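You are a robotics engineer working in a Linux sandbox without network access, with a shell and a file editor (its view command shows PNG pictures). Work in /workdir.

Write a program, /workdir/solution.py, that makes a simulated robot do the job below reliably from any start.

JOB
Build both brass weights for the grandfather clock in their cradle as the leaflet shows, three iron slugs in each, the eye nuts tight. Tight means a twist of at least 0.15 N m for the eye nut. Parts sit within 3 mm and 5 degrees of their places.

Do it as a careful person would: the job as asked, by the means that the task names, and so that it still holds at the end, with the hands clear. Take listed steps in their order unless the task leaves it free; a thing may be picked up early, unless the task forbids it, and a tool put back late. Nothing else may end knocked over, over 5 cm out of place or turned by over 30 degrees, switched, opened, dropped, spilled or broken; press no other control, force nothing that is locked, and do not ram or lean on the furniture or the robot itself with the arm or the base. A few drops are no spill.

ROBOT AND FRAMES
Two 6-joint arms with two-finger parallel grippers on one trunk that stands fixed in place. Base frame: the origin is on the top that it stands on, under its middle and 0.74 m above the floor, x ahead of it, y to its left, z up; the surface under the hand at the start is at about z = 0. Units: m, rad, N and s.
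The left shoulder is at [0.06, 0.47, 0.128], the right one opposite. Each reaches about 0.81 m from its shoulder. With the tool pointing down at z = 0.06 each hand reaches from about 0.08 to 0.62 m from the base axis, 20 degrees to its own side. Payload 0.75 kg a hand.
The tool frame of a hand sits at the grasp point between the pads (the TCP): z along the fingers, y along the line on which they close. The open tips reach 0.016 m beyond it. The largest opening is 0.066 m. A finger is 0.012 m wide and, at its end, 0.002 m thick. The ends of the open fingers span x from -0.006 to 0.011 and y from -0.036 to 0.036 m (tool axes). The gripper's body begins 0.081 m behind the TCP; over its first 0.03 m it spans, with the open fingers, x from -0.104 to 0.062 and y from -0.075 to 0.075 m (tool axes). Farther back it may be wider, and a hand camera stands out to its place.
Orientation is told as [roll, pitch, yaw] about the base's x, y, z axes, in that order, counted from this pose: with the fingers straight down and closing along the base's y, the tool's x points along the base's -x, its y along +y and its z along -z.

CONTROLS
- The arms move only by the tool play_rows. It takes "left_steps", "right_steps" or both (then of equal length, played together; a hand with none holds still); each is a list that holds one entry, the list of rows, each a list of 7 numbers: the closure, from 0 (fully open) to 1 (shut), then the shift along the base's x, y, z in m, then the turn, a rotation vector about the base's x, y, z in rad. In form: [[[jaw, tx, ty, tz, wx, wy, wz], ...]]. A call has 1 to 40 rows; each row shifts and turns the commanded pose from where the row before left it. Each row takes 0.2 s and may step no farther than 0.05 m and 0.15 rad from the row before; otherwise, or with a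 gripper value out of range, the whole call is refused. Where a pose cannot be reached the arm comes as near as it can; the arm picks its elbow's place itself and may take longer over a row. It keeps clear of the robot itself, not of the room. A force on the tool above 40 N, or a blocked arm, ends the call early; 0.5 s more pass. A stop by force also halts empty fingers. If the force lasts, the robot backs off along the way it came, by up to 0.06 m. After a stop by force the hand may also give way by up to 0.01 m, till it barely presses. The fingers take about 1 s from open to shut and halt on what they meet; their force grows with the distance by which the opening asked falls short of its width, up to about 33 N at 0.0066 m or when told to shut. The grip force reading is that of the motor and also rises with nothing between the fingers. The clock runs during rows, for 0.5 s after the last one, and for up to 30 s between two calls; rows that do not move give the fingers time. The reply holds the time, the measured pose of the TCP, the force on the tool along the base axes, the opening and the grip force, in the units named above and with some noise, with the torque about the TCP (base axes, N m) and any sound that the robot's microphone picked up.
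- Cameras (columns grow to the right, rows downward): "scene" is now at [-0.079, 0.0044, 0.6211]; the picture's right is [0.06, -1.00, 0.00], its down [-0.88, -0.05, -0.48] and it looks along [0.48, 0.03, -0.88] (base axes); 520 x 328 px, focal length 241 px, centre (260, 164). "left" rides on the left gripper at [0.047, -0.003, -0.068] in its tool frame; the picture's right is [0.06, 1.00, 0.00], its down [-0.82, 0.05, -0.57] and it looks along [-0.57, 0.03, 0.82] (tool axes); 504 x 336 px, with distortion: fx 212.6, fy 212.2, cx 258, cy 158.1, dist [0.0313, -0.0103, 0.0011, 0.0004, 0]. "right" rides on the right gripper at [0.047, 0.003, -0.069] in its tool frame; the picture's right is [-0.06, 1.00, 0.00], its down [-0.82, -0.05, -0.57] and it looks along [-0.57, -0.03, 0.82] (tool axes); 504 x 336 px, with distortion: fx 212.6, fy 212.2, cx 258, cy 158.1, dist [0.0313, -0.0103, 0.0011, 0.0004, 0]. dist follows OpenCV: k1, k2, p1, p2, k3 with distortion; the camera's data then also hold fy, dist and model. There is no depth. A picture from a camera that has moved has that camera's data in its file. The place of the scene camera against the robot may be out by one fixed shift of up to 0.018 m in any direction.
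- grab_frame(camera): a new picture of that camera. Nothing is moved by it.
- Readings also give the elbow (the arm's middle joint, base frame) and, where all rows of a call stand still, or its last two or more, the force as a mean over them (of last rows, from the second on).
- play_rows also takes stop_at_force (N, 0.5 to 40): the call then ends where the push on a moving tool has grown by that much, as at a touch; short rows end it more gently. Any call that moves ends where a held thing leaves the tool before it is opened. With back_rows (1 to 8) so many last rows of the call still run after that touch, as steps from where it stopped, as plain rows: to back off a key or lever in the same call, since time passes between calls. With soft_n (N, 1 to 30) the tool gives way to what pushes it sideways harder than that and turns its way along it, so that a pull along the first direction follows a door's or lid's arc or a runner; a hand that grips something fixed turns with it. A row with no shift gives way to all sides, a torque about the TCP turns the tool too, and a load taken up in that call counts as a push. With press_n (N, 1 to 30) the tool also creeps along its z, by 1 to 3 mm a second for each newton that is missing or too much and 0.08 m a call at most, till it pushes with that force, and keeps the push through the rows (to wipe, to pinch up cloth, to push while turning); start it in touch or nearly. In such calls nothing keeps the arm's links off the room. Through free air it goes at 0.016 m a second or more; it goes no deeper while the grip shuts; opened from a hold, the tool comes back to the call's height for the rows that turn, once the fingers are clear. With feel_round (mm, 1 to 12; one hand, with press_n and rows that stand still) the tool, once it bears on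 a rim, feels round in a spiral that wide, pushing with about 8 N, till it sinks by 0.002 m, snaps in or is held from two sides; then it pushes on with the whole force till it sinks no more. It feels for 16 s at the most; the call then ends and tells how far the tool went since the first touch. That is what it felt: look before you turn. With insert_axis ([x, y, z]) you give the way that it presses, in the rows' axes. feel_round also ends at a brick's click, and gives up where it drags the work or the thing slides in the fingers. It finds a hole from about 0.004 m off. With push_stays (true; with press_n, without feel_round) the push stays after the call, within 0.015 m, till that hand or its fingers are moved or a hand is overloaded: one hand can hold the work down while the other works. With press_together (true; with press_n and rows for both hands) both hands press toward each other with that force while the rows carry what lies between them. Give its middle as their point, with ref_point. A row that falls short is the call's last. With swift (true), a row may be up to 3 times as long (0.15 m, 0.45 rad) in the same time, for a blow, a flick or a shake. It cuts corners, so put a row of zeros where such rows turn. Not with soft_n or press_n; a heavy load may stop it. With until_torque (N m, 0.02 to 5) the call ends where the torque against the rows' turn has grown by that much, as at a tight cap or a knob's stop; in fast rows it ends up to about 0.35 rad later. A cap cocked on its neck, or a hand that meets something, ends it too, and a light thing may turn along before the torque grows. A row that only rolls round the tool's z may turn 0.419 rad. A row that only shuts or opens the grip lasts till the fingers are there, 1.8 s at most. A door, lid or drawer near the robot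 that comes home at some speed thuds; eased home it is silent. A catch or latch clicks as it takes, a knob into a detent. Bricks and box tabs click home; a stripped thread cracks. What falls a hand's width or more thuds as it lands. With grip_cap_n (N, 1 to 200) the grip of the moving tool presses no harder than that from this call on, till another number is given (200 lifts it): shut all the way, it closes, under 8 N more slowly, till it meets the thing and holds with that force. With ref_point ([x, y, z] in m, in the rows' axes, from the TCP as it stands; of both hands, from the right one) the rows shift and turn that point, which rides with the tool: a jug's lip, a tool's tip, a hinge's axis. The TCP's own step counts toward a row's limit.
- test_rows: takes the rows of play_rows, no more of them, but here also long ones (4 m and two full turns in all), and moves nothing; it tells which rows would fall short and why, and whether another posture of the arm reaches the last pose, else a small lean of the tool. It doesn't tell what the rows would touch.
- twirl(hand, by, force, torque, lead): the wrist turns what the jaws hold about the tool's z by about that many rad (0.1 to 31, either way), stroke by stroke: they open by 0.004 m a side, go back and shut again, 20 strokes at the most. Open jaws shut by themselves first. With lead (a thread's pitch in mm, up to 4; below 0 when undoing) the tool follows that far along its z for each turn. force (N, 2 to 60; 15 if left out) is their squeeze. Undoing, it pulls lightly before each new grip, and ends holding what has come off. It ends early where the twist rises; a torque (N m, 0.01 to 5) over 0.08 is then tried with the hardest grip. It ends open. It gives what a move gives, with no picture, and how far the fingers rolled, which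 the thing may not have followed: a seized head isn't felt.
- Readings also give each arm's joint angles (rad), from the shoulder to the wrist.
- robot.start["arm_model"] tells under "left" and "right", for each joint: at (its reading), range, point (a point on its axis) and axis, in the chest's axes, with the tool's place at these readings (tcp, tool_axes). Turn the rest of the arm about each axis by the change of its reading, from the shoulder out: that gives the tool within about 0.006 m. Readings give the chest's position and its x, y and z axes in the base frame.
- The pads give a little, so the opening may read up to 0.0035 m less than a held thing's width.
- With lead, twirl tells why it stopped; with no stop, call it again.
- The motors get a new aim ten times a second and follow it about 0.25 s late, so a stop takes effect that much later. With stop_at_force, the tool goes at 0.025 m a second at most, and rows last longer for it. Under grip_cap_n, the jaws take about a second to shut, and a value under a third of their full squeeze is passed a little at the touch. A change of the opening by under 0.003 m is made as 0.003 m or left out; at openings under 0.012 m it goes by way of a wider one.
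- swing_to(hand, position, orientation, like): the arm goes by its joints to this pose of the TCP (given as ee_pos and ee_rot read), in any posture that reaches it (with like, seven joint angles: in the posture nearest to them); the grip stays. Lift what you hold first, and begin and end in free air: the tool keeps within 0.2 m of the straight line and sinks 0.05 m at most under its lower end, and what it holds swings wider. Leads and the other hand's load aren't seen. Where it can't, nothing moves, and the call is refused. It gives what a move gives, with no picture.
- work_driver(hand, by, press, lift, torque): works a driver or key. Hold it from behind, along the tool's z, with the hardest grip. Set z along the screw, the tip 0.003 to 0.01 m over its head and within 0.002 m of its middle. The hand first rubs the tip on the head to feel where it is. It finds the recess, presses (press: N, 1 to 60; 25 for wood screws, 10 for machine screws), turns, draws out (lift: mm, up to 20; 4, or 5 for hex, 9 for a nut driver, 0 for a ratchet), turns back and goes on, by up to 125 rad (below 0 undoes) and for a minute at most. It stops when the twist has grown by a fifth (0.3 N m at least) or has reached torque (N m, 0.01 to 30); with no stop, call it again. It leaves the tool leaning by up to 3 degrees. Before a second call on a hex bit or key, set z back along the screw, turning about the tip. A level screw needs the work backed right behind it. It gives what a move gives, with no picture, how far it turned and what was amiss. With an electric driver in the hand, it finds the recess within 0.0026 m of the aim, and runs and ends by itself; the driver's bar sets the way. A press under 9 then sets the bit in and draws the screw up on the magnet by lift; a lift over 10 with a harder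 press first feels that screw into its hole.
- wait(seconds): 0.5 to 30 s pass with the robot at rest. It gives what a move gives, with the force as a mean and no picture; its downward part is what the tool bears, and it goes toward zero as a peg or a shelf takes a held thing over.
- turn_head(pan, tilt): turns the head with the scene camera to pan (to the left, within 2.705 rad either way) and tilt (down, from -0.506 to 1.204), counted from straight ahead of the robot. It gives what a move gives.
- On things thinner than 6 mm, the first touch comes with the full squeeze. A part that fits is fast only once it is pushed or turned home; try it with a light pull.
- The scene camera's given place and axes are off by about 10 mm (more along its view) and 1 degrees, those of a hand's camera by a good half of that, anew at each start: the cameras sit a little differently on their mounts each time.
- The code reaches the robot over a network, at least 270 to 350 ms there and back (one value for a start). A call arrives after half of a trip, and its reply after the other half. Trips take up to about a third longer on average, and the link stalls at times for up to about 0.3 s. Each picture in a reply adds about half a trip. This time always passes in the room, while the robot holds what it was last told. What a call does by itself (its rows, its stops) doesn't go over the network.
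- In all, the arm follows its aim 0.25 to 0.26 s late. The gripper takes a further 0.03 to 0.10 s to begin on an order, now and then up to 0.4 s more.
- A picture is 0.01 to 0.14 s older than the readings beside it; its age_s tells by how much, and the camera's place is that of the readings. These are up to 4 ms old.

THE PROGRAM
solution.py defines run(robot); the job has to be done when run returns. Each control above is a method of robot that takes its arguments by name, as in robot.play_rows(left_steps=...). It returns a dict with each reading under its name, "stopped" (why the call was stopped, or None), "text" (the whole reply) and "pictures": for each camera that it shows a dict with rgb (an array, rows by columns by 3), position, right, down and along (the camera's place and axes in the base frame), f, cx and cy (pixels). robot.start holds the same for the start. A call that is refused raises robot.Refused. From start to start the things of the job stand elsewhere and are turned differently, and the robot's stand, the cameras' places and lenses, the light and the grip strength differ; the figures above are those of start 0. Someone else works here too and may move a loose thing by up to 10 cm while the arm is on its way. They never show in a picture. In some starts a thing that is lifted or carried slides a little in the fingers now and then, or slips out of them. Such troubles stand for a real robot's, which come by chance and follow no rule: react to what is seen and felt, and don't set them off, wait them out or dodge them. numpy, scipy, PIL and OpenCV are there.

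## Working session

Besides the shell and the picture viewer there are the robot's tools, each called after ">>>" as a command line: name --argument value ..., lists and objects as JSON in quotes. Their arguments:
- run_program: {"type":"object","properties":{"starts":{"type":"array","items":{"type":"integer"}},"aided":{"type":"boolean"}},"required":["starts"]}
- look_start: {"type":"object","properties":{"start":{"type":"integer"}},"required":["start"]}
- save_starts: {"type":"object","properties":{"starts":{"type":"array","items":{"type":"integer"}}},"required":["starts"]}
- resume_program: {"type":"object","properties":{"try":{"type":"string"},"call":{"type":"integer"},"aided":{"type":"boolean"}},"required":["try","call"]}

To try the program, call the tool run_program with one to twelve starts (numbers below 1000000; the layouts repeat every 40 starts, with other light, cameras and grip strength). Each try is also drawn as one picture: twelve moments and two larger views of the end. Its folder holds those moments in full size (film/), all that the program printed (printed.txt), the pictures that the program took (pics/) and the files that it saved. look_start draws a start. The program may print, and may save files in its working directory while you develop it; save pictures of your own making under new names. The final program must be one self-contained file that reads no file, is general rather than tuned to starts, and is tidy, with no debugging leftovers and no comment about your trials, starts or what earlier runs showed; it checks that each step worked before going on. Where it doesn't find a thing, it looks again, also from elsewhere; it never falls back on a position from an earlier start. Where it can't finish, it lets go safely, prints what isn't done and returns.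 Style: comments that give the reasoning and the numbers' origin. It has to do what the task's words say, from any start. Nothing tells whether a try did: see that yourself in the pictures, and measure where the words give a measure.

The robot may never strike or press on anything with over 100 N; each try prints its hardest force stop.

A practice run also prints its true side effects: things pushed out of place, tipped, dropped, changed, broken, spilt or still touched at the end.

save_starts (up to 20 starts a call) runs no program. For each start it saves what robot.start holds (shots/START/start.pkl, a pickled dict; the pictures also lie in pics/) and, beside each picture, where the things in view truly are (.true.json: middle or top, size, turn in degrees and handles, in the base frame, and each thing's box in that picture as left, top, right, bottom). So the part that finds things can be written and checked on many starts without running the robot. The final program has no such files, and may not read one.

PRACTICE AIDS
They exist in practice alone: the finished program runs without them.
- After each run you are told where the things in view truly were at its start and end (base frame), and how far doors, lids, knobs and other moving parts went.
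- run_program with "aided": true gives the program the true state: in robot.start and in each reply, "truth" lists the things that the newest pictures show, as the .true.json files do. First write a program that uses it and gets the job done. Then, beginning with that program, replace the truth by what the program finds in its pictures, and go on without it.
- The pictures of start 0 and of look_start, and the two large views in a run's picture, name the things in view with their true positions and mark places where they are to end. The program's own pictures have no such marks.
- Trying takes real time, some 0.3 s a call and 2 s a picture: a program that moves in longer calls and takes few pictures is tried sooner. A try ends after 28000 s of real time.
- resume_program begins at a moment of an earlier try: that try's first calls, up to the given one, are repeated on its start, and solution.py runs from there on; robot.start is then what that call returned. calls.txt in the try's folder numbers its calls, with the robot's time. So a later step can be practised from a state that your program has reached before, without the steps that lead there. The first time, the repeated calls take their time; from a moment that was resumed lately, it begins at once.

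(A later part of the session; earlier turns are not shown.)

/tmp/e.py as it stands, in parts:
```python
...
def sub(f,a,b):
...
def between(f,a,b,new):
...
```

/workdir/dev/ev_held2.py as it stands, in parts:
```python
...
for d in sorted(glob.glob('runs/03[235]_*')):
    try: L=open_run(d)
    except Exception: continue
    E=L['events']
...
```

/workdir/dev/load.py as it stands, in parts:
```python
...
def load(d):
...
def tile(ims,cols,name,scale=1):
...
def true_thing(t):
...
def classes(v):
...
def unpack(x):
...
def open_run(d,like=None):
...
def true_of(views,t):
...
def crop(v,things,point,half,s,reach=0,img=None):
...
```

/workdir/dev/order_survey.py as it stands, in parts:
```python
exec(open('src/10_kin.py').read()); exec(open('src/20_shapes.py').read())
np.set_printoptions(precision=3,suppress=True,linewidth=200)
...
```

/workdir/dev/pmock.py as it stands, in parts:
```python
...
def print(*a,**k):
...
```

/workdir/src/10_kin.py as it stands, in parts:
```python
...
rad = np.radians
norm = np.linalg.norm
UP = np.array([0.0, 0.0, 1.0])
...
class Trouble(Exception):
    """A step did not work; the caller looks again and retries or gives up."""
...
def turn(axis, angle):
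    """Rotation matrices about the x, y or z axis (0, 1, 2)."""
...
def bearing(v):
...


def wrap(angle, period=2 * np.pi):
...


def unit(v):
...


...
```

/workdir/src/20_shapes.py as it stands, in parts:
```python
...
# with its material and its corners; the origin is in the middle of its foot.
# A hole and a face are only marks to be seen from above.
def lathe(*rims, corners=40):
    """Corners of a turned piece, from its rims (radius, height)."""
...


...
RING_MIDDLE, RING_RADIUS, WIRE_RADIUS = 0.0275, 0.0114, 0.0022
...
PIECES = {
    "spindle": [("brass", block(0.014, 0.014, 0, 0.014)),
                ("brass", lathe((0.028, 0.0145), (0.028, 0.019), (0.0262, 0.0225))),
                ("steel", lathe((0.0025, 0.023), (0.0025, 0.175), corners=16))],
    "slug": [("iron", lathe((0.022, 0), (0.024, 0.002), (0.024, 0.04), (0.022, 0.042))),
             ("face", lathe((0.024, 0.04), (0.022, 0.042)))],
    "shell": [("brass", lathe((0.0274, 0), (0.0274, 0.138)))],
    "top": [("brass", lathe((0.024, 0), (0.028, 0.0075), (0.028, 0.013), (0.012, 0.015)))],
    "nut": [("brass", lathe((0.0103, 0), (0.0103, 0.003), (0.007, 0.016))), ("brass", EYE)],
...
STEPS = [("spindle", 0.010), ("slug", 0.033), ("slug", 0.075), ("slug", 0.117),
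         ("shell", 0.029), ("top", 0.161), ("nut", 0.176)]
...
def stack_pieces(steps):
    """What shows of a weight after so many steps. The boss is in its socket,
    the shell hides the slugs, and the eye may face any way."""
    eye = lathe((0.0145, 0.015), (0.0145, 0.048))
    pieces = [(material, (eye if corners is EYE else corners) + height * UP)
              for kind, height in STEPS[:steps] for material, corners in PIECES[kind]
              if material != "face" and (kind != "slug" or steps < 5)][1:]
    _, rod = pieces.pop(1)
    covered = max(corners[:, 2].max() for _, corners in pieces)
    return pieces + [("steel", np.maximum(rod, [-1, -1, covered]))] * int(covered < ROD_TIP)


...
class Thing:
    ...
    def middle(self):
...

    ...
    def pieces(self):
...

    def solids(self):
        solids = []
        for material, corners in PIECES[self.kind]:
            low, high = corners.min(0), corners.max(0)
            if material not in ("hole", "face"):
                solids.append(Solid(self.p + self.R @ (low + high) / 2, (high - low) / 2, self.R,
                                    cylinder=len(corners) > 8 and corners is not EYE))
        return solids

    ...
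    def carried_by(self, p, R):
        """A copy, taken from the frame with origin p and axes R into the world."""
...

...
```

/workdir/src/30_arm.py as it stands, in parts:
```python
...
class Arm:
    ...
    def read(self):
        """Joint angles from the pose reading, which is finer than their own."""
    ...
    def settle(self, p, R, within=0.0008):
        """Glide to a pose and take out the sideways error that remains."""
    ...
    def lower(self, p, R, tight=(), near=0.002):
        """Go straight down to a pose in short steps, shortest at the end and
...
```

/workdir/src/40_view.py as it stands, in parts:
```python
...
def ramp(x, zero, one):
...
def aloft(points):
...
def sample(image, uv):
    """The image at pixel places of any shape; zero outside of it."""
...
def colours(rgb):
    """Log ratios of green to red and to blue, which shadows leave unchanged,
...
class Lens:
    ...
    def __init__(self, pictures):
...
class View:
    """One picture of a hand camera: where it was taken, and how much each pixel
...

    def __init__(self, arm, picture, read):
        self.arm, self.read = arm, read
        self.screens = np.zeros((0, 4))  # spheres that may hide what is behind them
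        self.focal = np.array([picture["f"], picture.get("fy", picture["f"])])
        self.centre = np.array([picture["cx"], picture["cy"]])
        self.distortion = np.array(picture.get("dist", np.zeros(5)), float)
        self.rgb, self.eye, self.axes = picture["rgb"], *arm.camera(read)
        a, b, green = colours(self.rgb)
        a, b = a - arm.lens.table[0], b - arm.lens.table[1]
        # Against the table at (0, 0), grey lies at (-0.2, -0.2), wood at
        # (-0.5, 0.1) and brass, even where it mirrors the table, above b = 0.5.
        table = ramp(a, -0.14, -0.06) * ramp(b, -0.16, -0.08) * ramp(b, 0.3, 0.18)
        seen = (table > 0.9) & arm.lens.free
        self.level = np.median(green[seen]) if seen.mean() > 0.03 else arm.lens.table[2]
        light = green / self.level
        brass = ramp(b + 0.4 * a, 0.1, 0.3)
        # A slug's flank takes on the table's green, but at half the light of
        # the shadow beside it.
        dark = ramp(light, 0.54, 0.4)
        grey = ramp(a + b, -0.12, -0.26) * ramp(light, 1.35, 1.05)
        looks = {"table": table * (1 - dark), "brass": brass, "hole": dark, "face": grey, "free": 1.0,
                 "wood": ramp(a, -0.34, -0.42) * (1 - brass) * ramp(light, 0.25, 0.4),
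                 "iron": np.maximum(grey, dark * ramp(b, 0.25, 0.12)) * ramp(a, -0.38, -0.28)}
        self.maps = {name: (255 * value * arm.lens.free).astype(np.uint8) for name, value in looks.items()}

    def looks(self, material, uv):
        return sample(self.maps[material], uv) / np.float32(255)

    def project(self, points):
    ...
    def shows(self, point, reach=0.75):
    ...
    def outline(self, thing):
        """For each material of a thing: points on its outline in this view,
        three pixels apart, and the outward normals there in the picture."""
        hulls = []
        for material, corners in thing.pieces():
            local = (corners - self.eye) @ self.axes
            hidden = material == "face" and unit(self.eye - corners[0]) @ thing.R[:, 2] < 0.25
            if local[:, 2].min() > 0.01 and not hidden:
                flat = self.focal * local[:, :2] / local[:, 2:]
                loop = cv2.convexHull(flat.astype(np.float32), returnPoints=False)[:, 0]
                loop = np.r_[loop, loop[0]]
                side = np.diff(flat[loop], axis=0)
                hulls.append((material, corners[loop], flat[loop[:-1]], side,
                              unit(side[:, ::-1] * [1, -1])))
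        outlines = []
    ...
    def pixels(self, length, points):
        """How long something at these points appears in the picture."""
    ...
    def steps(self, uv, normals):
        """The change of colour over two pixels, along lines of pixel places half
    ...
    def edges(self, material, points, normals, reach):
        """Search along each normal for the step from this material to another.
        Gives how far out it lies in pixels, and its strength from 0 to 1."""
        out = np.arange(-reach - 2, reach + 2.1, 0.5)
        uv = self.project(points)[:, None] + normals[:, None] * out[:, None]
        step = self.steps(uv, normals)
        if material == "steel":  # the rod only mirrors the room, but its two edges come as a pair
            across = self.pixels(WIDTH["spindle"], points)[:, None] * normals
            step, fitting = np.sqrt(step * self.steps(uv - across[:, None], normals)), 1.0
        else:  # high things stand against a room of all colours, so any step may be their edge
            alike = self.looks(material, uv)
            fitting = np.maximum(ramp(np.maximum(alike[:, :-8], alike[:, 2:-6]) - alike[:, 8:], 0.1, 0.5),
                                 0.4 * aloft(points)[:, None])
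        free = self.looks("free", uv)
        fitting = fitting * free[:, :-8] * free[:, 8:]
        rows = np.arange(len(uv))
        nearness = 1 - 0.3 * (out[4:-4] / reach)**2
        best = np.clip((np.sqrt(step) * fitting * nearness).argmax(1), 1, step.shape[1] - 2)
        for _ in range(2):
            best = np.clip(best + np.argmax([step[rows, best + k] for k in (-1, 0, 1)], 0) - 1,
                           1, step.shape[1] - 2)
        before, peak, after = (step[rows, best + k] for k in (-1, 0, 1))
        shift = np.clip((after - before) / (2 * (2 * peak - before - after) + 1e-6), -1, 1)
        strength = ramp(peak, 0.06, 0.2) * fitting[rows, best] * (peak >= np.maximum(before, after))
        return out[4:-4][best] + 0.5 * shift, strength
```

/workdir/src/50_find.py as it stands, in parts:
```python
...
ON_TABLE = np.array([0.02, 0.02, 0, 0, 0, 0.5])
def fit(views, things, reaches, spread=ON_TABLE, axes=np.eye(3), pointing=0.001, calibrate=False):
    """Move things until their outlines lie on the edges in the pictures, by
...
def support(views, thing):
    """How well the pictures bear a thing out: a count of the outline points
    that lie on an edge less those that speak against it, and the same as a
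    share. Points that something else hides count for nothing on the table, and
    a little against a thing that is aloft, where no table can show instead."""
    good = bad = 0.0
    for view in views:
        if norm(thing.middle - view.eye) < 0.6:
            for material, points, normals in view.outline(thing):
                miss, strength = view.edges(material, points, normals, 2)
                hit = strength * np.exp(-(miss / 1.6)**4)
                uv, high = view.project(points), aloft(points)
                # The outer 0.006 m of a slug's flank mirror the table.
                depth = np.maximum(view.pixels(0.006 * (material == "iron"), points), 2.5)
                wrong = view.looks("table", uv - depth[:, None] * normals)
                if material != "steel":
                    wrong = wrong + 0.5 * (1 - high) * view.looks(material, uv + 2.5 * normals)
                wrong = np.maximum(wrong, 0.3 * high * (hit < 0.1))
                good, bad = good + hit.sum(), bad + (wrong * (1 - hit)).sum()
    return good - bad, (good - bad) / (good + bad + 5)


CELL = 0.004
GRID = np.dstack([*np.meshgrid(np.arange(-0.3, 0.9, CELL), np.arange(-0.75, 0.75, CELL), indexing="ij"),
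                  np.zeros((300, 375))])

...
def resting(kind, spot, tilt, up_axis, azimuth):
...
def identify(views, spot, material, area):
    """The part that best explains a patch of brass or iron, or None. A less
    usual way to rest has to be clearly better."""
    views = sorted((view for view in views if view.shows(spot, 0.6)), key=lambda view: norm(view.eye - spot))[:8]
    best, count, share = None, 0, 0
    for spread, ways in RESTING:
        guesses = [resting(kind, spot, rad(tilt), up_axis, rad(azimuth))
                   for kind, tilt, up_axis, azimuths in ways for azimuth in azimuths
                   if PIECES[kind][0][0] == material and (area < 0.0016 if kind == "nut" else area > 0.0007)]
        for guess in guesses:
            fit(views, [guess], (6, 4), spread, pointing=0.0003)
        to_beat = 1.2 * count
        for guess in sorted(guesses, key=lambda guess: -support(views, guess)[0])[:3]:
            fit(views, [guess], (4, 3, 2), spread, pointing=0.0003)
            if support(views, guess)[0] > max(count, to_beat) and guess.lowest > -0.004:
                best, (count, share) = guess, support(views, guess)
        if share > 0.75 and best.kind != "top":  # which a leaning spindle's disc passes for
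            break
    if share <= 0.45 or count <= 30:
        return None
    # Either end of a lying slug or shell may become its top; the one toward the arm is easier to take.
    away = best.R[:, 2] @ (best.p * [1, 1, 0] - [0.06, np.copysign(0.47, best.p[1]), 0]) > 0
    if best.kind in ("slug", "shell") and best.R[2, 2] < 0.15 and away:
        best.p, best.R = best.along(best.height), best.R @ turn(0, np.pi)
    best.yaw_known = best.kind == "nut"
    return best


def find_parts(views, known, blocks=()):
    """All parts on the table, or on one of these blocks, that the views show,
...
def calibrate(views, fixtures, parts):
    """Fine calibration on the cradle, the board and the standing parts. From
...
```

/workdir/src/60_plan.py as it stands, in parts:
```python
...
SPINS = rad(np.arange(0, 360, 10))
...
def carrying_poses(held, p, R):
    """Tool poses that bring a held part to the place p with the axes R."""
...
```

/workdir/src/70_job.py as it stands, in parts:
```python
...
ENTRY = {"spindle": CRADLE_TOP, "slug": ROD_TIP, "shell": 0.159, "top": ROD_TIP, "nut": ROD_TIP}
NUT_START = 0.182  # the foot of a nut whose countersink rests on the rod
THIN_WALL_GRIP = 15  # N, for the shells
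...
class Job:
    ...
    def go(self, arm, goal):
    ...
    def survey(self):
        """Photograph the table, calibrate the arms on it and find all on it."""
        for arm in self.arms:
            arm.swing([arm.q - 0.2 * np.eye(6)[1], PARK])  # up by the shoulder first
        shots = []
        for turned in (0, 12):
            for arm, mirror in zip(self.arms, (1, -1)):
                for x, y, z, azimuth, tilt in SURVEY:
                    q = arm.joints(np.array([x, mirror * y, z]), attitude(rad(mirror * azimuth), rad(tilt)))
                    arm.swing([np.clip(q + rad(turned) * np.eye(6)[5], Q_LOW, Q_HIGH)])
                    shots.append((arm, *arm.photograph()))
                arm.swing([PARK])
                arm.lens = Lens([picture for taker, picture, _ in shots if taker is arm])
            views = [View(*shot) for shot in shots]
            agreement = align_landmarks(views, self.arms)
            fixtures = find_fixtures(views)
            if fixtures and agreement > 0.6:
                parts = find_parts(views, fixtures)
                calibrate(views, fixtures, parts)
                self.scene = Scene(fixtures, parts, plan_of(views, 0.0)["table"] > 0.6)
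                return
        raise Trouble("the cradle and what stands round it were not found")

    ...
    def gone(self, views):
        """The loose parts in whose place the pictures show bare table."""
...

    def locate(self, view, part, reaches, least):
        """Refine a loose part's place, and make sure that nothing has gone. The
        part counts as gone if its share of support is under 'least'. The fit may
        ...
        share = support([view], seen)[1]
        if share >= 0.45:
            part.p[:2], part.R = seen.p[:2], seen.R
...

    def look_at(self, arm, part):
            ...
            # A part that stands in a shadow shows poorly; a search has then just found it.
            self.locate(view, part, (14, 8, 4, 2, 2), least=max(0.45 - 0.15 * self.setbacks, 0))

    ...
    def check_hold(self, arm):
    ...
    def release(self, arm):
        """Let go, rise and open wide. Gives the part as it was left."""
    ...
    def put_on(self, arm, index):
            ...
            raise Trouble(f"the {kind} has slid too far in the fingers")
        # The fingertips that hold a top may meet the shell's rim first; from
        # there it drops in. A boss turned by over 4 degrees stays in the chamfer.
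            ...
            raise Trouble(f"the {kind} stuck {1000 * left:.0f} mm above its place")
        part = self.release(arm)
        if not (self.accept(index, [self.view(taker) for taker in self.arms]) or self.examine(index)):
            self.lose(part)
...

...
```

View /workdir/pics/dbg.png

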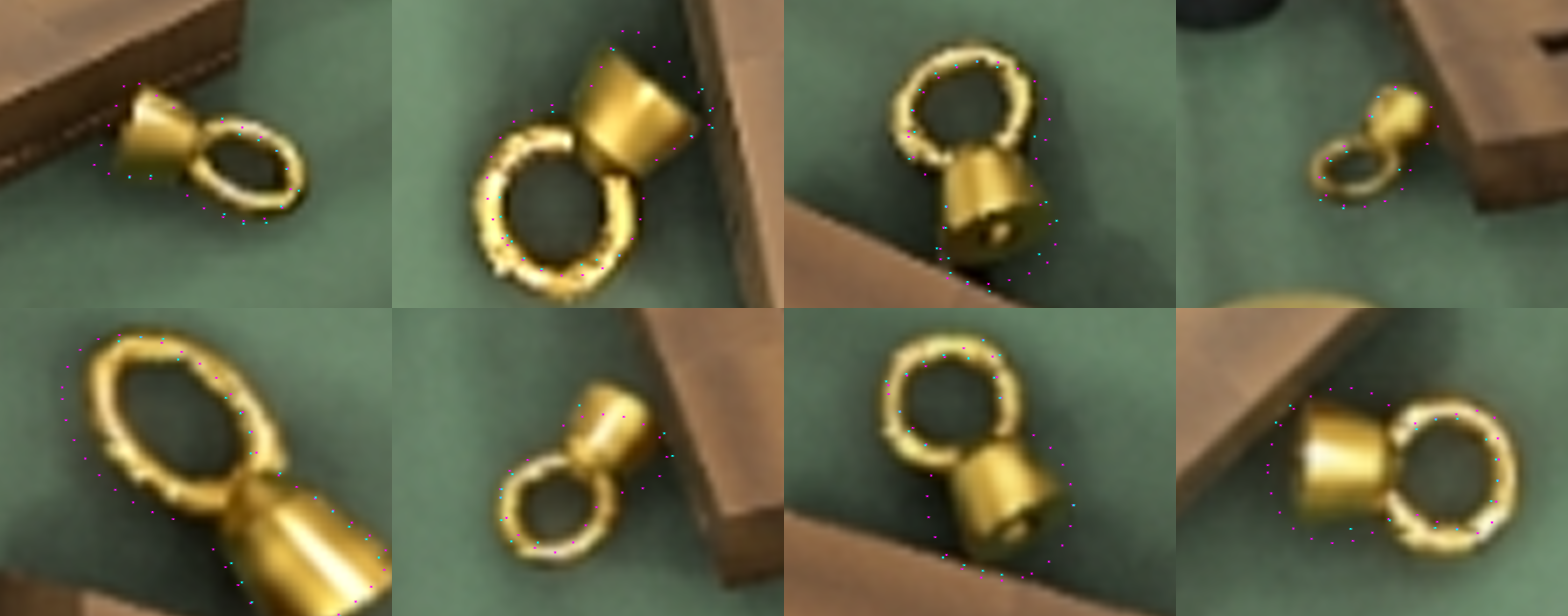

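```bash
cd /workdir && export OMP_NUM_THREADS=1 && cat > /tmp/p6.py <<'E'
_s=open('src/40_view.py').read(); _i=textwrap.dedent(_s[_s.index('    def __init__(self, arm, picture, read)'):_s.index('    def looks')])
_i=_i.replace("    # A slug's flank takes","""    brass = np.maximum(brass, cv2.morphologyEx(brass, cv2.MORPH_CLOSE, np.ones((7, 7))) * ramp(light, 1.1, 1.5))
    # A slug's flank takes""")
exec(_i); View.__init__=__init__
E
cat > /tmp/t6.py <<'E'
exec(open('dev/load.py').read()); import textwrap
L=open_run('035_start60'); ims=[]
for rep in (0,1):
  if rep: exec(open('/tmp/p6.py').read())
  for n in (33,36,60):
    vs=[L['view'](k) for k in (n,n+1,n+2)]; vs=[v for v in vs if v.shows(np.array([.266,-.049,0]),.6)]
    G=[resting('nut',np.array([.268,-.049,0]),rad(103),0.018,rad(a)) for a in range(0,360,30)]; out=[]
    for g in G:
        fit(vs,[g],(6,4,4,3,2),ON_TABLE,pointing=0.0003); out.append((*support(vs,g),g))
    c,s,g=max(out,key=lambda o:o[0]); print(n,len(vs),round(c),round(s,2),g.middle.round(4))
    ims+=[crop(v,[g],g.middle,(24,22),4,2,img=classes(v)) for v in vs]
  if rep: pass
tile(ims,8,'dbg')
E
python /tmp/t6.py | cut -c1-200; cat /tmp/b.txt | cut -c1-500
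```

```text
33 3 29 0.71 [ 0.2653 -0.0494  0.0063]
36 2 28 0.84 [ 0.2627 -0.0516  0.0063]
60 3 28 0.71 [ 0.2671 -0.0477  0.0063]
33 3 36 0.76 [ 0.2651 -0.0493  0.0063]
36 2 33 0.86 [ 0.2628 -0.0521  0.0063]
60 3 29 0.74 [ 0.2638 -0.0486  0.0063]
```

View /workdir/pics/dbg.png

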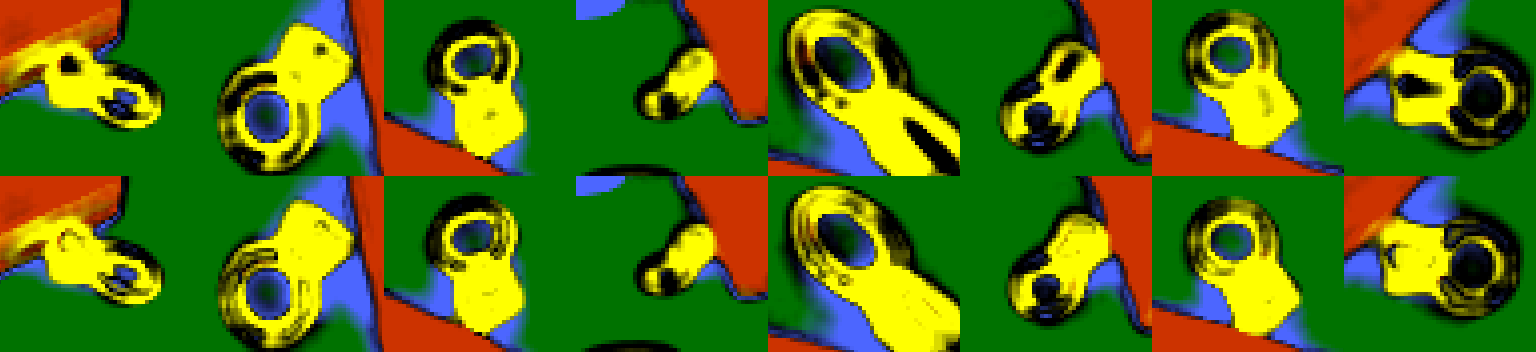

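```bash
cd /workdir && export OMP_NUM_THREADS=1 && cat > /tmp/t7.py <<'E'
exec(open('dev/load.py').read())
from collections import defaultdict
B=[0,.8,1.1,1.4,1.8,2.4,9]
for d in ('035_start60','035_start107','035_start119','033_start67','035_start74','032_start48'):
    L=open_run(d); C=L['checks'][min(L['checks'])]; W=[];O=[]
    parts=[unpack(x) for x in C['loose']]
    for n in range(0,24):
        v=L['view'](n); a,b,g=colours(v.rgb); a=a-v.arm.lens.table[0]; b=b-v.arm.lens.table[1]; F=np.dstack([b+.4*a,g/v.level,a]).astype(np.float32)
        m=np.zeros(a.shape,np.uint8)
        for t in parts:
            if PIECES[t.kind][0][0]=='brass':
                uv=v.project(np.vstack([c for k,c in t.pieces() if k=='brass'])); uv=uv[np.isfinite(uv[:,0])]
                if len(uv)>3: cv2.fillConvexPoly(m,cv2.convexHull(np.int32(uv)),1)
            if t.kind=='nut' and v.shows(t.middle,.45):
                ring=t.p+(lathe((RING_RADIUS,0),corners=16)@turn(1,np.pi/2)+RING_MIDDLE*UP)@t.R.T; uv=v.project(ring)
                out=unit(uv-uv.mean(0)); s=sample(F,uv[:,None]+out[:,None]*np.arange(-3,3.1,.5)[:,None]); W.append(s[np.arange(16),s[...,1].argmax(1)])
        O.append(F[(cv2.dilate(m,np.ones((15,15)))==0)&v.arm.lens.free][::17])
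    W=np.vstack(W);O=np.vstack(O); print(d,L['arms']['left'].lens.table)
    for lo,hi in zip(B,B[1:]):
        w=W[(W[:,1]>lo)&(W[:,1]<=hi)]; o=O[(O[:,1]>lo)&(O[:,1]<=hi)]
        if len(w)>8: print('   light %.1f: wire n %d 10/50: %s  other n %d 90/98 %s'%(lo,len(w),np.percentile(w[:,0],[10,50]).round(2),len(o),np.percentile(o[:,0],[90,98]).round(2) if len(o) else ''))
E
python /tmp/t7.py | cut -c1-200; cat /tmp/b.txt | cut -c1-500
```

```text
035_start60 [np.float32(0.203105), np.float32(0.22805083), np.float32(114.193436)]
   light 0.8: wire n 70 10/50: [0.08 0.23]  other n 79308 90/98 [0.02 0.03]
   light 1.1: wire n 113 10/50: [-0.02  0.1 ]  other n 26468 90/98 [0.01 0.02]
   light 1.4: wire n 19 10/50: [0.01 0.08]  other n 11315 90/98 [-0.11 -0.03]
035_start107 [np.float32(0.27021816), np.float32(0.16614555), np.float32(104.187775)]
   light 0.8: wire n 48 10/50: [-0.02  0.31]  other n 77072 90/98 [0.03 0.05]
   light 1.1: wire n 64 10/50: [0.03 0.23]  other n 25351 90/98 [0.01 0.03]
   light 1.4: wire n 20 10/50: [-0.04  0.09]  other n 11175 90/98 [-0.15 -0.07]
035_start119 [np.float32(0.26526517), np.float32(0.2064449), np.float32(97.70395)]
   light 0.0: wire n 10 10/50: [-0.06  0.1 ]  other n 21185 90/98 [0.02 0.13]
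   light 0.8: wire n 64 10/50: [0.15 0.26]  other n 78008 90/98 [0.03 0.05]
   light 1.1: wire n 70 10/50: [0.08 0.19]  other n 22567 90/98 [0.02 0.04]
   light 1.4: wire n 16 10/50: [-0.03  0.07]  other n 10010 90/98 [-0.16 -0.08]
033_start67 [np.float32(0.23702714), np.float32(0.23392498), np.float32(116.192215)]
   light 0.8: wire n 47 10/50: [0.09 0.18]  other n 79705 90/98 [0.02 0.03]
   light 1.1: wire n 80 10/50: [0.03 0.16]  other n 24924 90/98 [0.02 0.03]
   light 1.4: wire n 31 10/50: [-0.06  0.08]  other n 8660 90/98 [-0.08 -0.05]
035_start74 [np.float32(0.17962193), np.float32(0.25807515), np.float32(109.55351)]
   light 0.8: wire n 61 10/50: [0.03 0.19]  other n 80957 90/98 [0.03 0.05]
   light 1.1: wire n 106 10/50: [-0.07  0.14]  other n 22625 90/98 [0.01 0.03]
   light 1.4: wire n 37 10/50: [-0.14 -0.04]  other n 10711 90/98 [-0.16 -0.08]
032_start48 [np.float32(0.22424227), np.float32(0.24757715), np.float32(114.67174)]
   light 0.8: wire n 40 10/50: [0.02 0.22]  other n 81633 90/98 [0.02 0.03]
   light 1.1: wire n 67 10/50: [0.   0.16]  other n 26102 90/98 [0.02 0.03]
   light 1.4: wire n 29 10/50: [0.01 0.13]  other n 8457 90/98 [-0.11 -0.08]
```

```bash
cd /workdir && export OMP_NUM_THREADS=1; pgrep -fa ev_held2 | cut -c1-80; cat /tmp/b.txt | cut -c1-500; cat > /tmp/p7.py <<'E'
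_s=open('src/40_view.py').read(); _i=textwrap.dedent(_s[_s.index('    def __init__(self, arm, picture, read)'):_s.index('    def looks')])
_i=_i.replace("brass = ramp(b + 0.4 * a, 0.1, 0.3)","""shine = ramp(light, 1.0, 1.4) * ramp(a, -0.08, -0.2)
    brass = ramp(b + 0.4 * a + 0.15 * shine, 0.1, 0.3)
    brass = np.maximum(brass, shine * cv2.morphologyEx(brass, cv2.MORPH_CLOSE, np.ones((5, 5))))""")
exec(_i); View.__init__=__init__
E
sed -i 's#/tmp/p6.py#/tmp/p7.py#' /tmp/t6.py; python /tmp/t6.py
```

```text
33 3 29 0.71 [ 0.2653 -0.0494  0.0063]
36 2 28 0.84 [ 0.2627 -0.0516  0.0063]
60 3 28 0.71 [ 0.2671 -0.0477  0.0063]
33 3 40 0.82 [ 0.2632 -0.0507  0.0063]
36 2 39 0.88 [ 0.2626 -0.0515  0.0063]
60 3 42 0.88 [ 0.2627 -0.0515  0.0063]
```

View /workdir/pics/dbg.png

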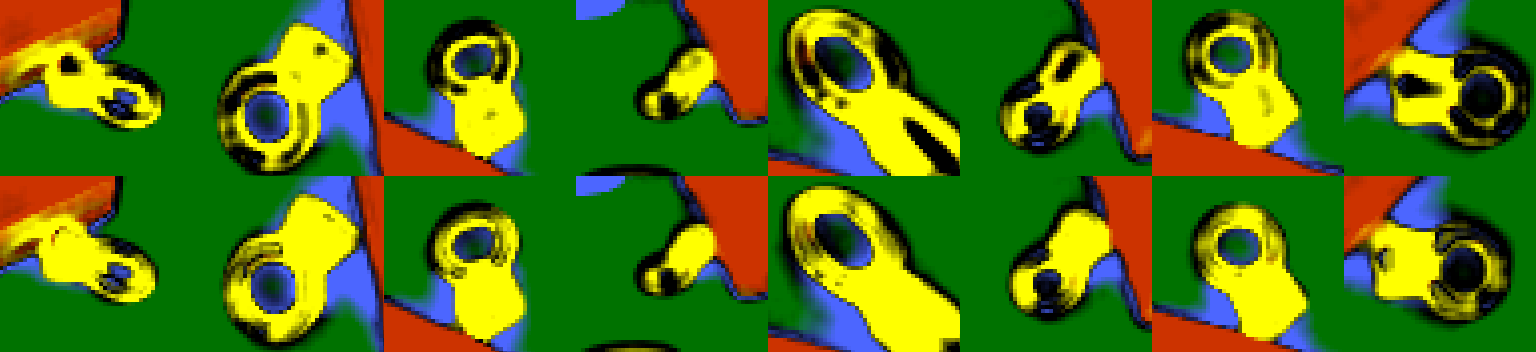

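```bash
cd /workdir && export OMP_NUM_THREADS=1 && pkill -f ev_held2; python - <<'E'
exec(open('/tmp/e.py').read())
sub('40_view.py','''        brass = ramp(b + 0.4 * a, 0.1, 0.3)
''','''        # Its highlights are paler, or even white.
        shine = ramp(light, 1.0, 1.4) * ramp(a, -0.08, -0.2)
        brass = ramp(b + 0.4 * a + 0.15 * shine, 0.1, 0.3)
        brass = np.maximum(brass, shine * cv2.morphologyEx(brass, cv2.MORPH_CLOSE, np.ones((5, 5))))
''')
sub('40_view.py','''        # Against the table at (0, 0), grey lies at (-0.2, -0.2), wood at
        # (-0.5, 0.1) and brass, even where it mirrors the table, above b = 0.5.
''','''        # Against the table at (0, 0), grey lies at (-0.2, -0.2) and wood at (-0.5, 0.1).
''')
sub('40_view.py','''        # Its highlights are paler, or even white.
''','''        # Brass lies above b = 0.5, even where it mirrors the table, but its
        # highlights are pale or white.
''')
between('40_view.py','''        else:  # high things stand''','''        free = self.looks("free", uv)''','''        else:
            alike = self.looks(material, uv)
            fitting = ramp(np.maximum(alike[:, :-8], alike[:, 2:-6]) - alike[:, 8:], 0.1, 0.5)
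            # High things stand against a room of all colours, so any step may be
            # their edge. But it must be crisp, which their reflections are not.
            if (high := aloft(points)[:, None]).any():
                beside = sum(self.steps(uv + k * normals[:, None], normals) for k in (-2, 2))
                crisp = ramp(step / (beside + 0.015), 0.5, 1.0)
                fitting = (1 - high) * fitting + high * crisp * np.maximum(fitting, 0.75)
''')
sub('20_shapes.py','''(0.028, 0.013), (0.012, 0.015)))],''','''(0.028, 0.013), (0.012, 0.015))),
            ("hole", lathe((0.0031, 0.015), corners=16))],''')
sub('20_shapes.py','''if material != "face" and (kind''','''if material not in MARKS and (kind''')
sub('20_shapes.py','''if material not in ("hole", "face"):''','''if material not in MARKS:''')
sub('20_shapes.py','''# A hole and a face are only marks to be seen from above.
def lathe''','''MARKS = ("hole", "face")  # these pieces have no body, and are only seen from above


def lathe''')
sub('40_view.py','''hidden = material == "face" and unit''','''hidden = material in MARKS and unit''')
between('50_find.py','''    a little against a thing that is aloft''','''CELL = 0.004''','''    a little against a thing that is aloft, where no table can show instead.
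    Any long line may pass for a rod, so a rod cannot raise the share."""
    tally = np.zeros((2, 2))  # for and against, of the body and of a rod
    for view in views:
        if norm(thing.middle - view.eye) < 0.6:
            for material, points, normals in view.outline(thing):
                miss, strength = view.edges(material, points, normals, 2)
                hit = strength * np.exp(-(miss / 1.6)**4)
                uv, high = view.project(points), aloft(points)
                # The outer 0.006 m of a slug's flank mirror the table.
                depth = np.maximum(view.pixels(0.006 * (material == "iron"), points), 2.5)
                wrong = view.looks("table", uv - depth[:, None] * normals)
                if material != "steel":
                    wrong = wrong + 0.5 * (1 - high) * view.looks(material, uv + 2.5 * normals)
                wrong = np.maximum(wrong, 0.3 * high * (hit < 0.1))
                tally[int(material == "steel")] += hit.sum(), (wrong * (1 - hit)).sum()
    good, bad = np.cumsum(tally, 0).T
    return good[1] - bad[1], ((good - bad) / (good + bad + 5)).min()


''')
sub('50_find.py','if share <= 0.45 or count <= 30:','if share <= 0.45 or count <= 15 + 2 * len(views):')
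sub('70_job.py','''                calibrate(views, fixtures, parts)
''','''                calibrate(views, fixtures, parts)
                if len(parts) < 2 * len(STEPS):  # the views agree better now
                    parts += find_parts(views, fixtures + parts)
''')
between('70_job.py','''    def locate(self''','''        if share >= 0.45:''','''    def locate(self, view, part, reaches, least, turns=(0,)):
        """Refine a loose part's place, starting from these turns of it, and make
        sure that nothing has gone. The part counts as gone if its share of
        support is under 'least'. The fit may raise it a little, as the camera's
        height is only known to a millimetre."""
        guesses = [part.carried_by(part.middle - R @ part.middle, R) for R in turn(2, np.array(turns))]
        round_part = part.upright and part.kind != "nut"
        for guess in guesses:
            fit([view], [guess], reaches, (0.02, 0.02, 0.0004, 0, 0, 0 if round_part else 0.5), pointing=0.0003)
        seen = max(guesses, key=lambda guess: support([view], guess)[0])
        share = support([view], seen)[1]
''')
sub('70_job.py','''            self.locate(view, part, (14, 8, 4, 2, 2), least=max(0.45 - 0.15 * self.setbacks, 0))''','''            self.locate(view, part, (14, 8, 4, 2, 2), max(0.45 - 0.15 * self.setbacks, 0),
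                        SPINS[::2] if part.kind == "nut" else (0,))''')
between('70_job.py','''        # The fingertips that hold a top may meet''','''        part = self.release(arm)
        if not (self.accept''','''        gently, slack = LANDING.get(kind, (0.002, 0.0035))
        # A boss turned by over 4 degrees stays in the socket's chamfer or on its rim.
        for twist in rad([0, 5, -5, 10, -10]):
            p, R = carrying_poses(arm.held, target, turn(2, yaw + twist))
            arm.settle(p + (ENTRY[kind] + 0.012 - height) * UP, R)
            left = arm.lower(p, R, [ENTRY[kind] - height], gently)
            self.check_hold(arm)
            if kind != "spindle" or left < 0.008:
                break
        else:
            arm.held.yaw_known = False
        if left > slack + 0.0003 * min(self.setbacks, 3):
            raise Trouble(f"the {kind} stuck {1000 * left:.0f} mm above its place")
''')
sub('70_job.py','''NUT_START = 0.182''','''# From what height above its place a part is only pressed gently, and from what
# height it may be let go. The fingertips that hold a top may meet the shell's rim
# first, from where it drops in. A nut that is not well on the rod would fall off.
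LANDING = {"top": (0.006, 0.0075), "nut": (0.004, 0.0016)}
NUT_START = 0.182''')
E
./mk.sh; grep -n "def turn" -A8 src/10_kin.py | head -12; sed -n 1,12p src/20_shapes.py
cat > /tmp/t8.py <<'E'
exec(open('dev/load.py').read())
from collections import defaultdict
S=defaultdict(list); job=Job.__new__(Job); job.gone=lambda v:[]; job.lose=lambda p:None
_s=support
for d in sorted(glob.glob('runs/03[235]_*')):
    L=open_run(d)
    for e in L['events']:
        if e[0]=='locate':
            v=L['views'](e[1])[0]; t=unpack(e[2]); x=true_of([v],t); far=norm(v.eye-t.middle)>0.15
            if not x or norm(np.array(x['centre'])-t.middle)>0.05: continue
            job.locate(v,t,(14,8,4,2,2) if far else (8,4,2,2),-9,SPINS[::2] if t.kind=='nut' and far else (0,)); c,sh=support([v],t)
            dy=np.degrees(wrap(bearing(t.R[:,2])-bearing(true_thing(x).R[:,2]))) if t.kind=='nut' else 0
            S[t.kind,far].append((sh,dy))
            if sh<0.5 or abs(dy)>7: print(d[5:],t.kind,v.number,far,'%.0f %.2f'%(c,sh),'dy %.0f'%dy,(1000*(t.middle-x['centre'])).round())
for k,a in S.items(): a=np.array(a); print(k,len(a),np.percentile(a[:,0],[2,10,50]).round(2),np.percentile(abs(a[:,1]),[50,90]).round(1))
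E
(nohup python dev/ev_held2.py top,nut,shell > /tmp/b.txt 2>&1 &); python /tmp/t8.py
```

```text
2053 solution.py
34:def turn(axis, angle):
35-    """Rotation matrices about the x, y or z axis (0, 1, 2)."""
36-    angle = np.asarray(angle, float)
37-    i, j = (axis + 1) % 3, (axis + 2) % 3
38-    m = np.zeros(angle.shape + (3, 3))
39-    m[..., axis, axis] = 1
40-    m[..., i, i] = m[..., j, j] = np.cos(angle)
41-    m[..., j, i] = np.sin(angle)
42-    m[..., i, j] = -m[..., j, i]


# -------------------------------------------------------------------- shapes
# Sizes were measured in close pictures. A thing is made of convex pieces, each
# with its material and its corners; the origin is in the middle of its foot.
MARKS = ("hole", "face")  # these pieces have no body, and are only seen from above


def lathe(*rims, corners=40):
    """Corners of a turned piece, from its rims (radius, height)."""
    ring = heading((np.arange(corners) + 0.5) * 2 * np.pi / corners)
    return np.vstack([r * ring + z * UP for r, z in rims])
032_start47 slug 57 False -23 -0.32 dy 0 [-0. -2. -0.]
032_start47 slug 63 False 15 0.16 dy 0 [-1. -2. -0.]
032_start47 slug 81 False 32 0.44 dy 0 [ 4. -3.  0.]
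032_start47 slug 87 False 36 0.37 dy 0 [ 2. -4. -0.]
032_start47 shell 93 False 15 0.35 dy 0 [-2. -5. -0.]
032_start47 shell 99 False 17 0.48 dy 0 [-2. -5. -0.]
032_start51 slug 49 False -26 -0.36 dy 0 [-2. -1.  0.]
032_start51 slug 73 False 30 0.42 dy 0 [-1.  1. -0.]
032_start51 slug 79 False 31 0.34 dy 0 [0. 0. 0.]
032_start53 slug 53 False -20 -0.27 dy 0 [-2. -3.  0.]
032_start53 slug 59 False -22 -0.29 dy 0 [-3. -3. -0.]
032_start53 slug 67 False -15 -0.18 dy 0 [ 3. -4. -0.]
032_start53 slug 73 False -15 -0.17 dy 0 [ 0. -5. -0.]
032_start57 slug 49 False 39 0.45 dy 0 [0. 3. 0.]
032_start57 slug 55 False 32 0.31 dy 0 [ 3.  1. -0.]
032_start57 slug 61 False 33 0.35 dy 0 [ 0.  4. -0.]
032_start57 slug 67 False 41 0.33 dy 0 [ 3.  3. -0.]
032_start57 slug 73 False 46 0.41 dy 0 [ 3.  4. -0.]
032_start57 shell 85 True 49 0.46 dy 0 [ 5.  4. -0.]
032_start73 slug 80 False 9 0.10 dy 0 [ 0. -1. -0.]
032_start73 slug 92 False 31 0.30 dy 0 [-0. -3.  0.]
032_start76 slug 57 False 5 0.10 dy 0 [-5.  2. -0.]
032_start76 slug 63 False 21 0.23 dy 0 [-5.  3.  0.]
032_start76 slug 69 False 44 0.45 dy 0 [-5.  2. -0.]
032_start76 slug 75 False 53 0.49 dy 0 [-5.  0. -0.]
032_start76 shell 101 False 16 0.44 dy 0 [-4.  2.  0.]
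032_start76 top 113 False -3 -0.06 dy 0 [ 2.  2. -1.]
032_start76 nut 145 False 28 0.47 dy -1 [-2. -0.  1.]
032_start82 slug 25 False 12 0.12 dy 0 [-4. -2. -0.]
032_start82 slug 57 False -10 -0.12 dy 0 [-4. -3.  0.]
032_start82 slug 63 False 17 0.18 dy 0 [-3. -1. -0.]
032_start82 slug 69 False 15 0.17 dy 0 [-2. -2. -0.]
032_start82 slug 75 False 29 0.32 dy 0 [-3. -1.  0.]
032_start82 shell 93 False 5 0.20 dy 0 [-3. -3. -0.]
032_start82 shell 98 False 10 0.39 dy 0 [-2. -2.  0.]
032_start82 top 110 False 7 0.21 dy 0 [-3. -3. -1.]
033_start116 slug 66 False 33 0.40 dy 0 [-7.  4.  0.]
033_start116 slug 84 False 36 0.35 dy 0 [-4.  4. -0.]
033_start116 slug 96 False 0 0.00 dy 0 [-5.  3. -0.]
033_start116 shell 102 True 18 0.42 dy 0 [ 0.  6. -0.]
033_start116 shell 108 False 14 0.41 dy 0 [-3.  3. -0.]
033_start116 top 125 False 6 0.16 dy 0 [ 1.  1. -1.]
033_start45 slug 55 False -16 -0.23 dy 0 [-4. -1.  0.]
033_start45 slug 67 False 9 0.19 dy 0 [-1.  0.  0.]
033_start45 slug 75 False 4 0.05 dy 0 [-4.  0.  0.]
033_start67 slug 66 False 14 0.23 dy 0 [-2.  3. -0.]
033_start67 slug 77 False 6 0.07 dy 0 [-5.  4. -0.]
033_start67 slug 89 False -31 -0.36 dy 0 [-2.  2.  0.]
033_start67 slug 95 False 33 0.44 dy 0 [-5.  2.  0.]
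033_start72 slug 75 False 33 0.37 dy 0 [-7. -1. -0.]
033_start72 slug 87 False 44 0.42 dy 0 [-5.  0. -0.]
033_start72 slug 98 False 22 0.47 dy 0 [-7.  0. -0.]
033_start79 slug 51 False 24 0.30 dy 0 [ 6. -1. -0.]
033_start79 slug 69 False 29 0.29 dy 0 [ 6. -2. -0.]
033_start79 slug 85 False -36 -0.41 dy 0 [ 5. -1.  0.]
033_start88 slug 25 False 12 0.15 dy 0 [-2.  3.  0.]Traceback (most recent call last):
  File "/tmp/t8.py", line 6, in <module>
    L=open_run(d)
  File "<string>", line 64, in open_run
ValueError: min() iterable argument is empty
```

```bash
cd /workdir && export OMP_NUM_THREADS=1 && grep -h "locate slug" runs/035_*/diag.txt | awk '{for(i=1;i<=NF;i++) if($i=="sup") printf "%s ", $(i+2)} END{print ""}' | fold -w 200; for s in 119 74; do grep -B2 "TROUBLE a slug is not" runs/035_start$s/diag.txt | cut -c1-170; done; cat > /tmp/t9.py <<'E'
exec(open('dev/load.py').read())
ims=[]
for d,ns in (('032_start47',(57,63)),('032_start53',(53,)),('033_start79',(85,)),('033_start67',(89,)),('032_start76',(113,))):
    L=open_run(d)
    for e in L['events']:
        if e[0]=='locate' and e[1][0][0] in ns:
            v=L['views'](e[1])[0]; t=unpack(e[2]); a=support([v],t)
            fit([v],[t],(8,4,2,2),(0.02,0.02,0.0004,0,0,0),pointing=0.0003); print(d,a,support([v],t),t.p)
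            ims.append(crop(v,[t],t.middle,(125,95),2,2))
tile(ims,3,'dbg')
E
python /tmp/t9.py
```

```text
0.85 0.89 0.96 0.97 0.93 0.97 0.76 0.77 0.96 0.98 0.90 0.84 0.90 0.89 -0.96 0.94 0.78 0.95 0.98 0.96 0.97 0.92 0.95 0.93 0.93 0.92 0.86 0.73 0.75 0.91 0.87 0.87 0.78 0.96 0.97 0.86 0.84 0.97 0.97 0.95
 0.87 0.95 0.97 0.94 0.97 0.85 0.83 0.96 0.96 0.97 0.97 0.96 0.92 0.85 0.89 0.92 0.92 0.82 0.91 0.94 0.97 0.96 0.97 0.80 0.71 0.76 0.69 0.87 0.69 0.92 0.97 0.94 0.97 0.95 0.94 0.94 0.94 0.93 0.92 0.81
 -0.30 0.95 0.81 0.83 0.88 0.87 0.74 0.94 0.95 0.76 0.67 0.96 0.96 0.90 0.96 0.85 0.85 0.97 0.97 0.93 0.97 0.80 0.96 0.81 0.87 0.79 0.97 
235 512 PICK left slug[77.0, 115.0, 0.0] 
238 524    locate slug [77.0, 115.0, 0.0] sup -132 -0.96 pics [56] err [-37.0, -71.0, -0.0] tilt 0.0/0 yaw -13.0/-43.0
238 524 TROUBLE a slug is not where it was
218 464    locate slug [299.3, -191.6, 0.5] sup 95 0.81 pics [50] err [0.3, 1.4, 0.5] tilt 0.0/0 yaw -7.7/-125.0
220 468    locate slug [302.7, -190.3, 0.0] sup -21 -0.30 pics [51] err [3.7, 57.7, 0.0] tilt 0.0/0 yaw -7.7/-127.0
220 468 TROUBLE a slug is not where it was
032_start47 (np.float64(1.2678875112535621), np.float64(0.012228461438776183)) (np.float64(96.15128589781241), np.float64(0.7524638876868578)) [ 0.239  -0.0749  0.0013]
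032_start47 (np.float64(14.723119949247831), np.float64(0.155892736201164)) (np.float64(121.37629299185063), np.float64(0.8594956731602161)) [ 0.2295 -0.1679  0.001 ]
032_start53 (np.float64(22.97790715274258), np.float64(0.19849264029967628)) (np.float64(160.06458997084803), np.float64(0.9686383412397009)) [0.209  0.0775 0.0025]
033_start79 (np.float64(-36.01479671365629), np.float64(-0.4105137038981703)) (np.float64(67.97059640062157), np.float64(0.5746043587734067)) [0.6165 0.1481 0.0021]
033_start67 (np.float64(0.35703912645011826), np.float64(0.003342822787245555)) (np.float64(95.87405986381351), np.float64(0.6150574608645216)) [ 0.3014 -0.078   0.0019]
032_start76 (np.float64(14.513622847137796), np.float64(0.22770683947217887)) (np.float64(75.43958276096384), np.float64(0.8041093180410857)) [ 0.2357 -0.5082  0.0027]
```

View /workdir/pics/dbg.png

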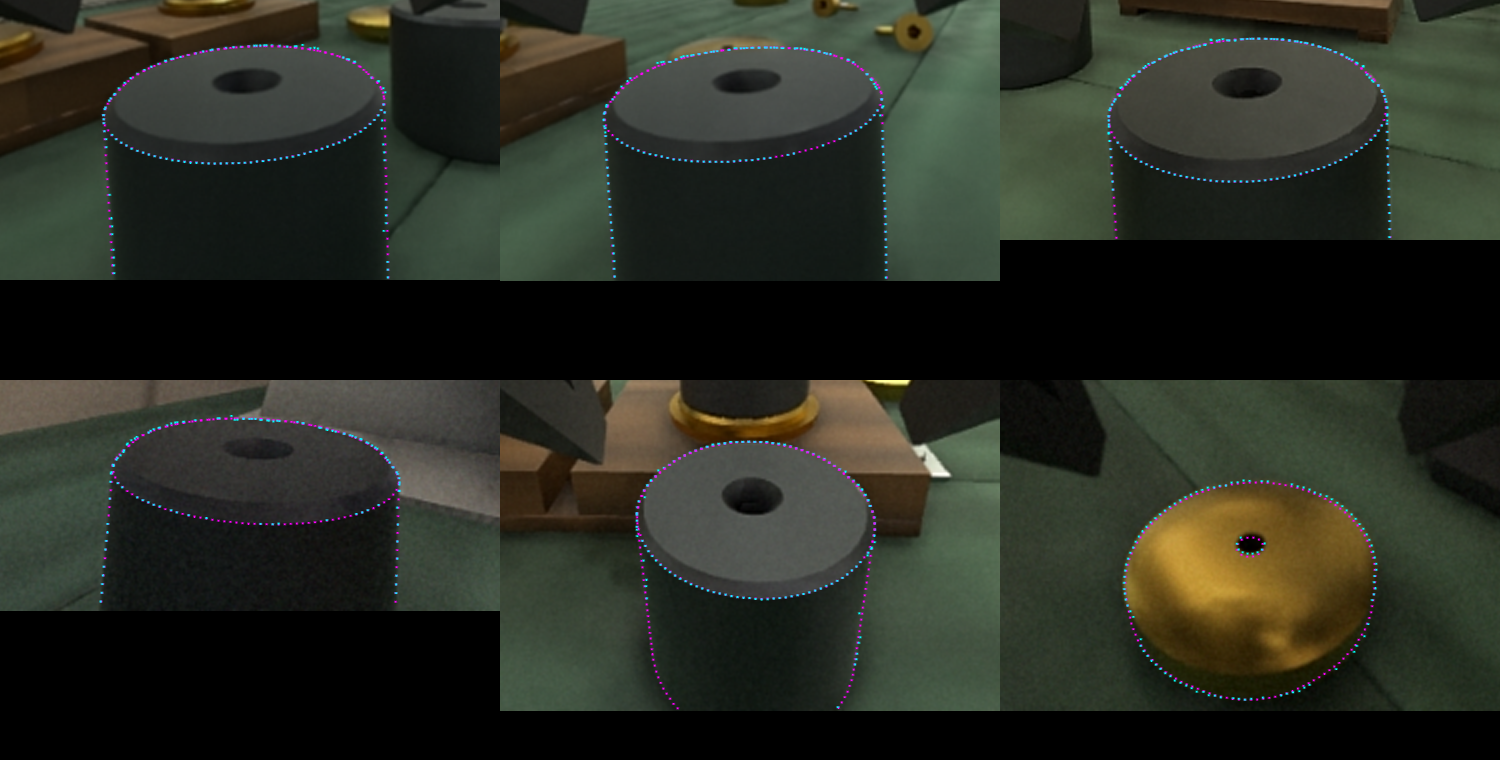

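```bash
cd /workdir && export OMP_NUM_THREADS=1 && python - <<'E'
s=open('/tmp/t8.py').read()
s=s.replace("_s=support","_s=support\ndef support(v,t):\n    global last; last=(*_s(v,t),t); return last[:2]")
s=s.replace("c,sh=support([v],t)","c,sh,t=last")
s=s.replace("    L=open_run(d)","    try: L=open_run(d)\n    except Exception: continue")
s=s.replace("            S[t.kind","            if t.kind=='top' and not far:\n                h=[o for o in v.outline(t) if o[0]=='hole']\n                if h: m,w=v.edges(*h[0],3); A=np.c_[((v.project(h[0][1]+.001*UP)-v.project(h[0][1]))*h[0][2]).sum(1),np.ones(len(m))*v.pixels(.001,h[0][1])]; H.append(np.linalg.lstsq(A*w[:,None],m*w,rcond=None)[0])\n            S[t.kind").replace("S=defaultdict","H=[];S=defaultdict")
s+="print('hole dz dr',np.median(H,0),np.std(H,0))\n"
open('/tmp/t8.py','w').write(s)
E
python /tmp/t8.py; cut -c1-500 /tmp/b.txt
```

```text
032_start57 slug 67 False 71 0.46 dy 0 [3. 3. 1.]
032_start57 shell 85 True 50 0.45 dy 0 [5. 3. 0.]
032_start76 nut 145 False 30 0.49 dy -1 [-2. -0.  1.]
033_start93 slug 74 True 52 0.50 dy 0 [ 1. -1.  0.]
033_start93 shell 97 True 42 0.39 dy 0 [-5. -3.  0.]
035_start107 nut 128 False -9 -0.19 dy 23 [ 0.  4. -0.]
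035_start128 slug 24 True 1 0.01 dy 0 [6. 3. 0.]
035_start60 spindle 106 False 75 -0.25 dy 0 [-19. -24. -10.]
('nut', np.True_) 82 [0.73 0.79 0.86] [1.6 3.2]
('spindle', np.False_) 10 [-0.08  0.61  0.87] [0. 0.]
('spindle', np.True_) 39 [0.81 0.84 0.88] [0. 0.]
('slug', np.True_) 148 [0.59 0.76 0.93] [0. 0.]
('slug', np.False_) 138 [0.57 0.72 0.92] [0. 0.]
('shell', np.True_) 52 [0.45 0.87 0.95] [0. 0.]
('shell', np.False_) 26 [0.73 0.78 0.84] [0. 0.]
('top', np.True_) 43 [0.63 0.76 0.85] [0. 0.]
('top', np.False_) 41 [0.64 0.8  0.94] [0. 0.]
('nut', np.False_) 40 [0.34 0.67 0.87] [0.7 1.9]
hole dz dr [0.5597 0.1742] [0.371  0.0993]
```

```bash
cd /workdir && export OMP_NUM_THREADS=1 && sed -i 's/lathe((0.0031, 0.015), corners=16)/lathe((0.0033, 0.0155), corners=16)/' src/20_shapes.py && grep "pics \[24\]" runs/035_start128/diag.txt | cut -c1-150; cat > /tmp/t9.py <<'E'
exec(open('dev/load.py').read())
ims=[]
for d,ns in (('035_start128',(24,)),('033_start93',(97,)),('032_start57',(85,))):
    L=open_run(d)
    for e in L['events']:
        if e[0]=='locate' and e[1][0][0] in ns:
            v=L['views'](e[1])[0]; t=unpack(e[2]); a=support([v],t)
            fit([v],[t],(14,8,4,2,2),(0.02,0.02,0.0004,0,0,0),pointing=0.0003); print(d,np.round(a,2),np.round(support([v],t),2),t.p)
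            ims.append(crop(v,[t],t.middle,(85,95),3,2))
tile(ims,3,'dbg')
E
python /tmp/t9.py;  cut -c1-500 /tmp/b.txt
```

```text
56 154    locate slug [458.0, -39.3, 0.5] sup 65 0.73 pics [24] err [0.0, 2.7, 0.5] tilt 0.0/0 yaw 20.7/9.0
035_start128 [64.92  0.73] [0.92 0.01] [ 0.4638 -0.0392  0.0005]
033_start93 [36.84  0.36] [41.73  0.39] [ 0.3528 -0.3702  0.0005]
032_start57 [49.43  0.46] [50.29  0.45] [ 0.2887 -0.3387  0.0005]
```

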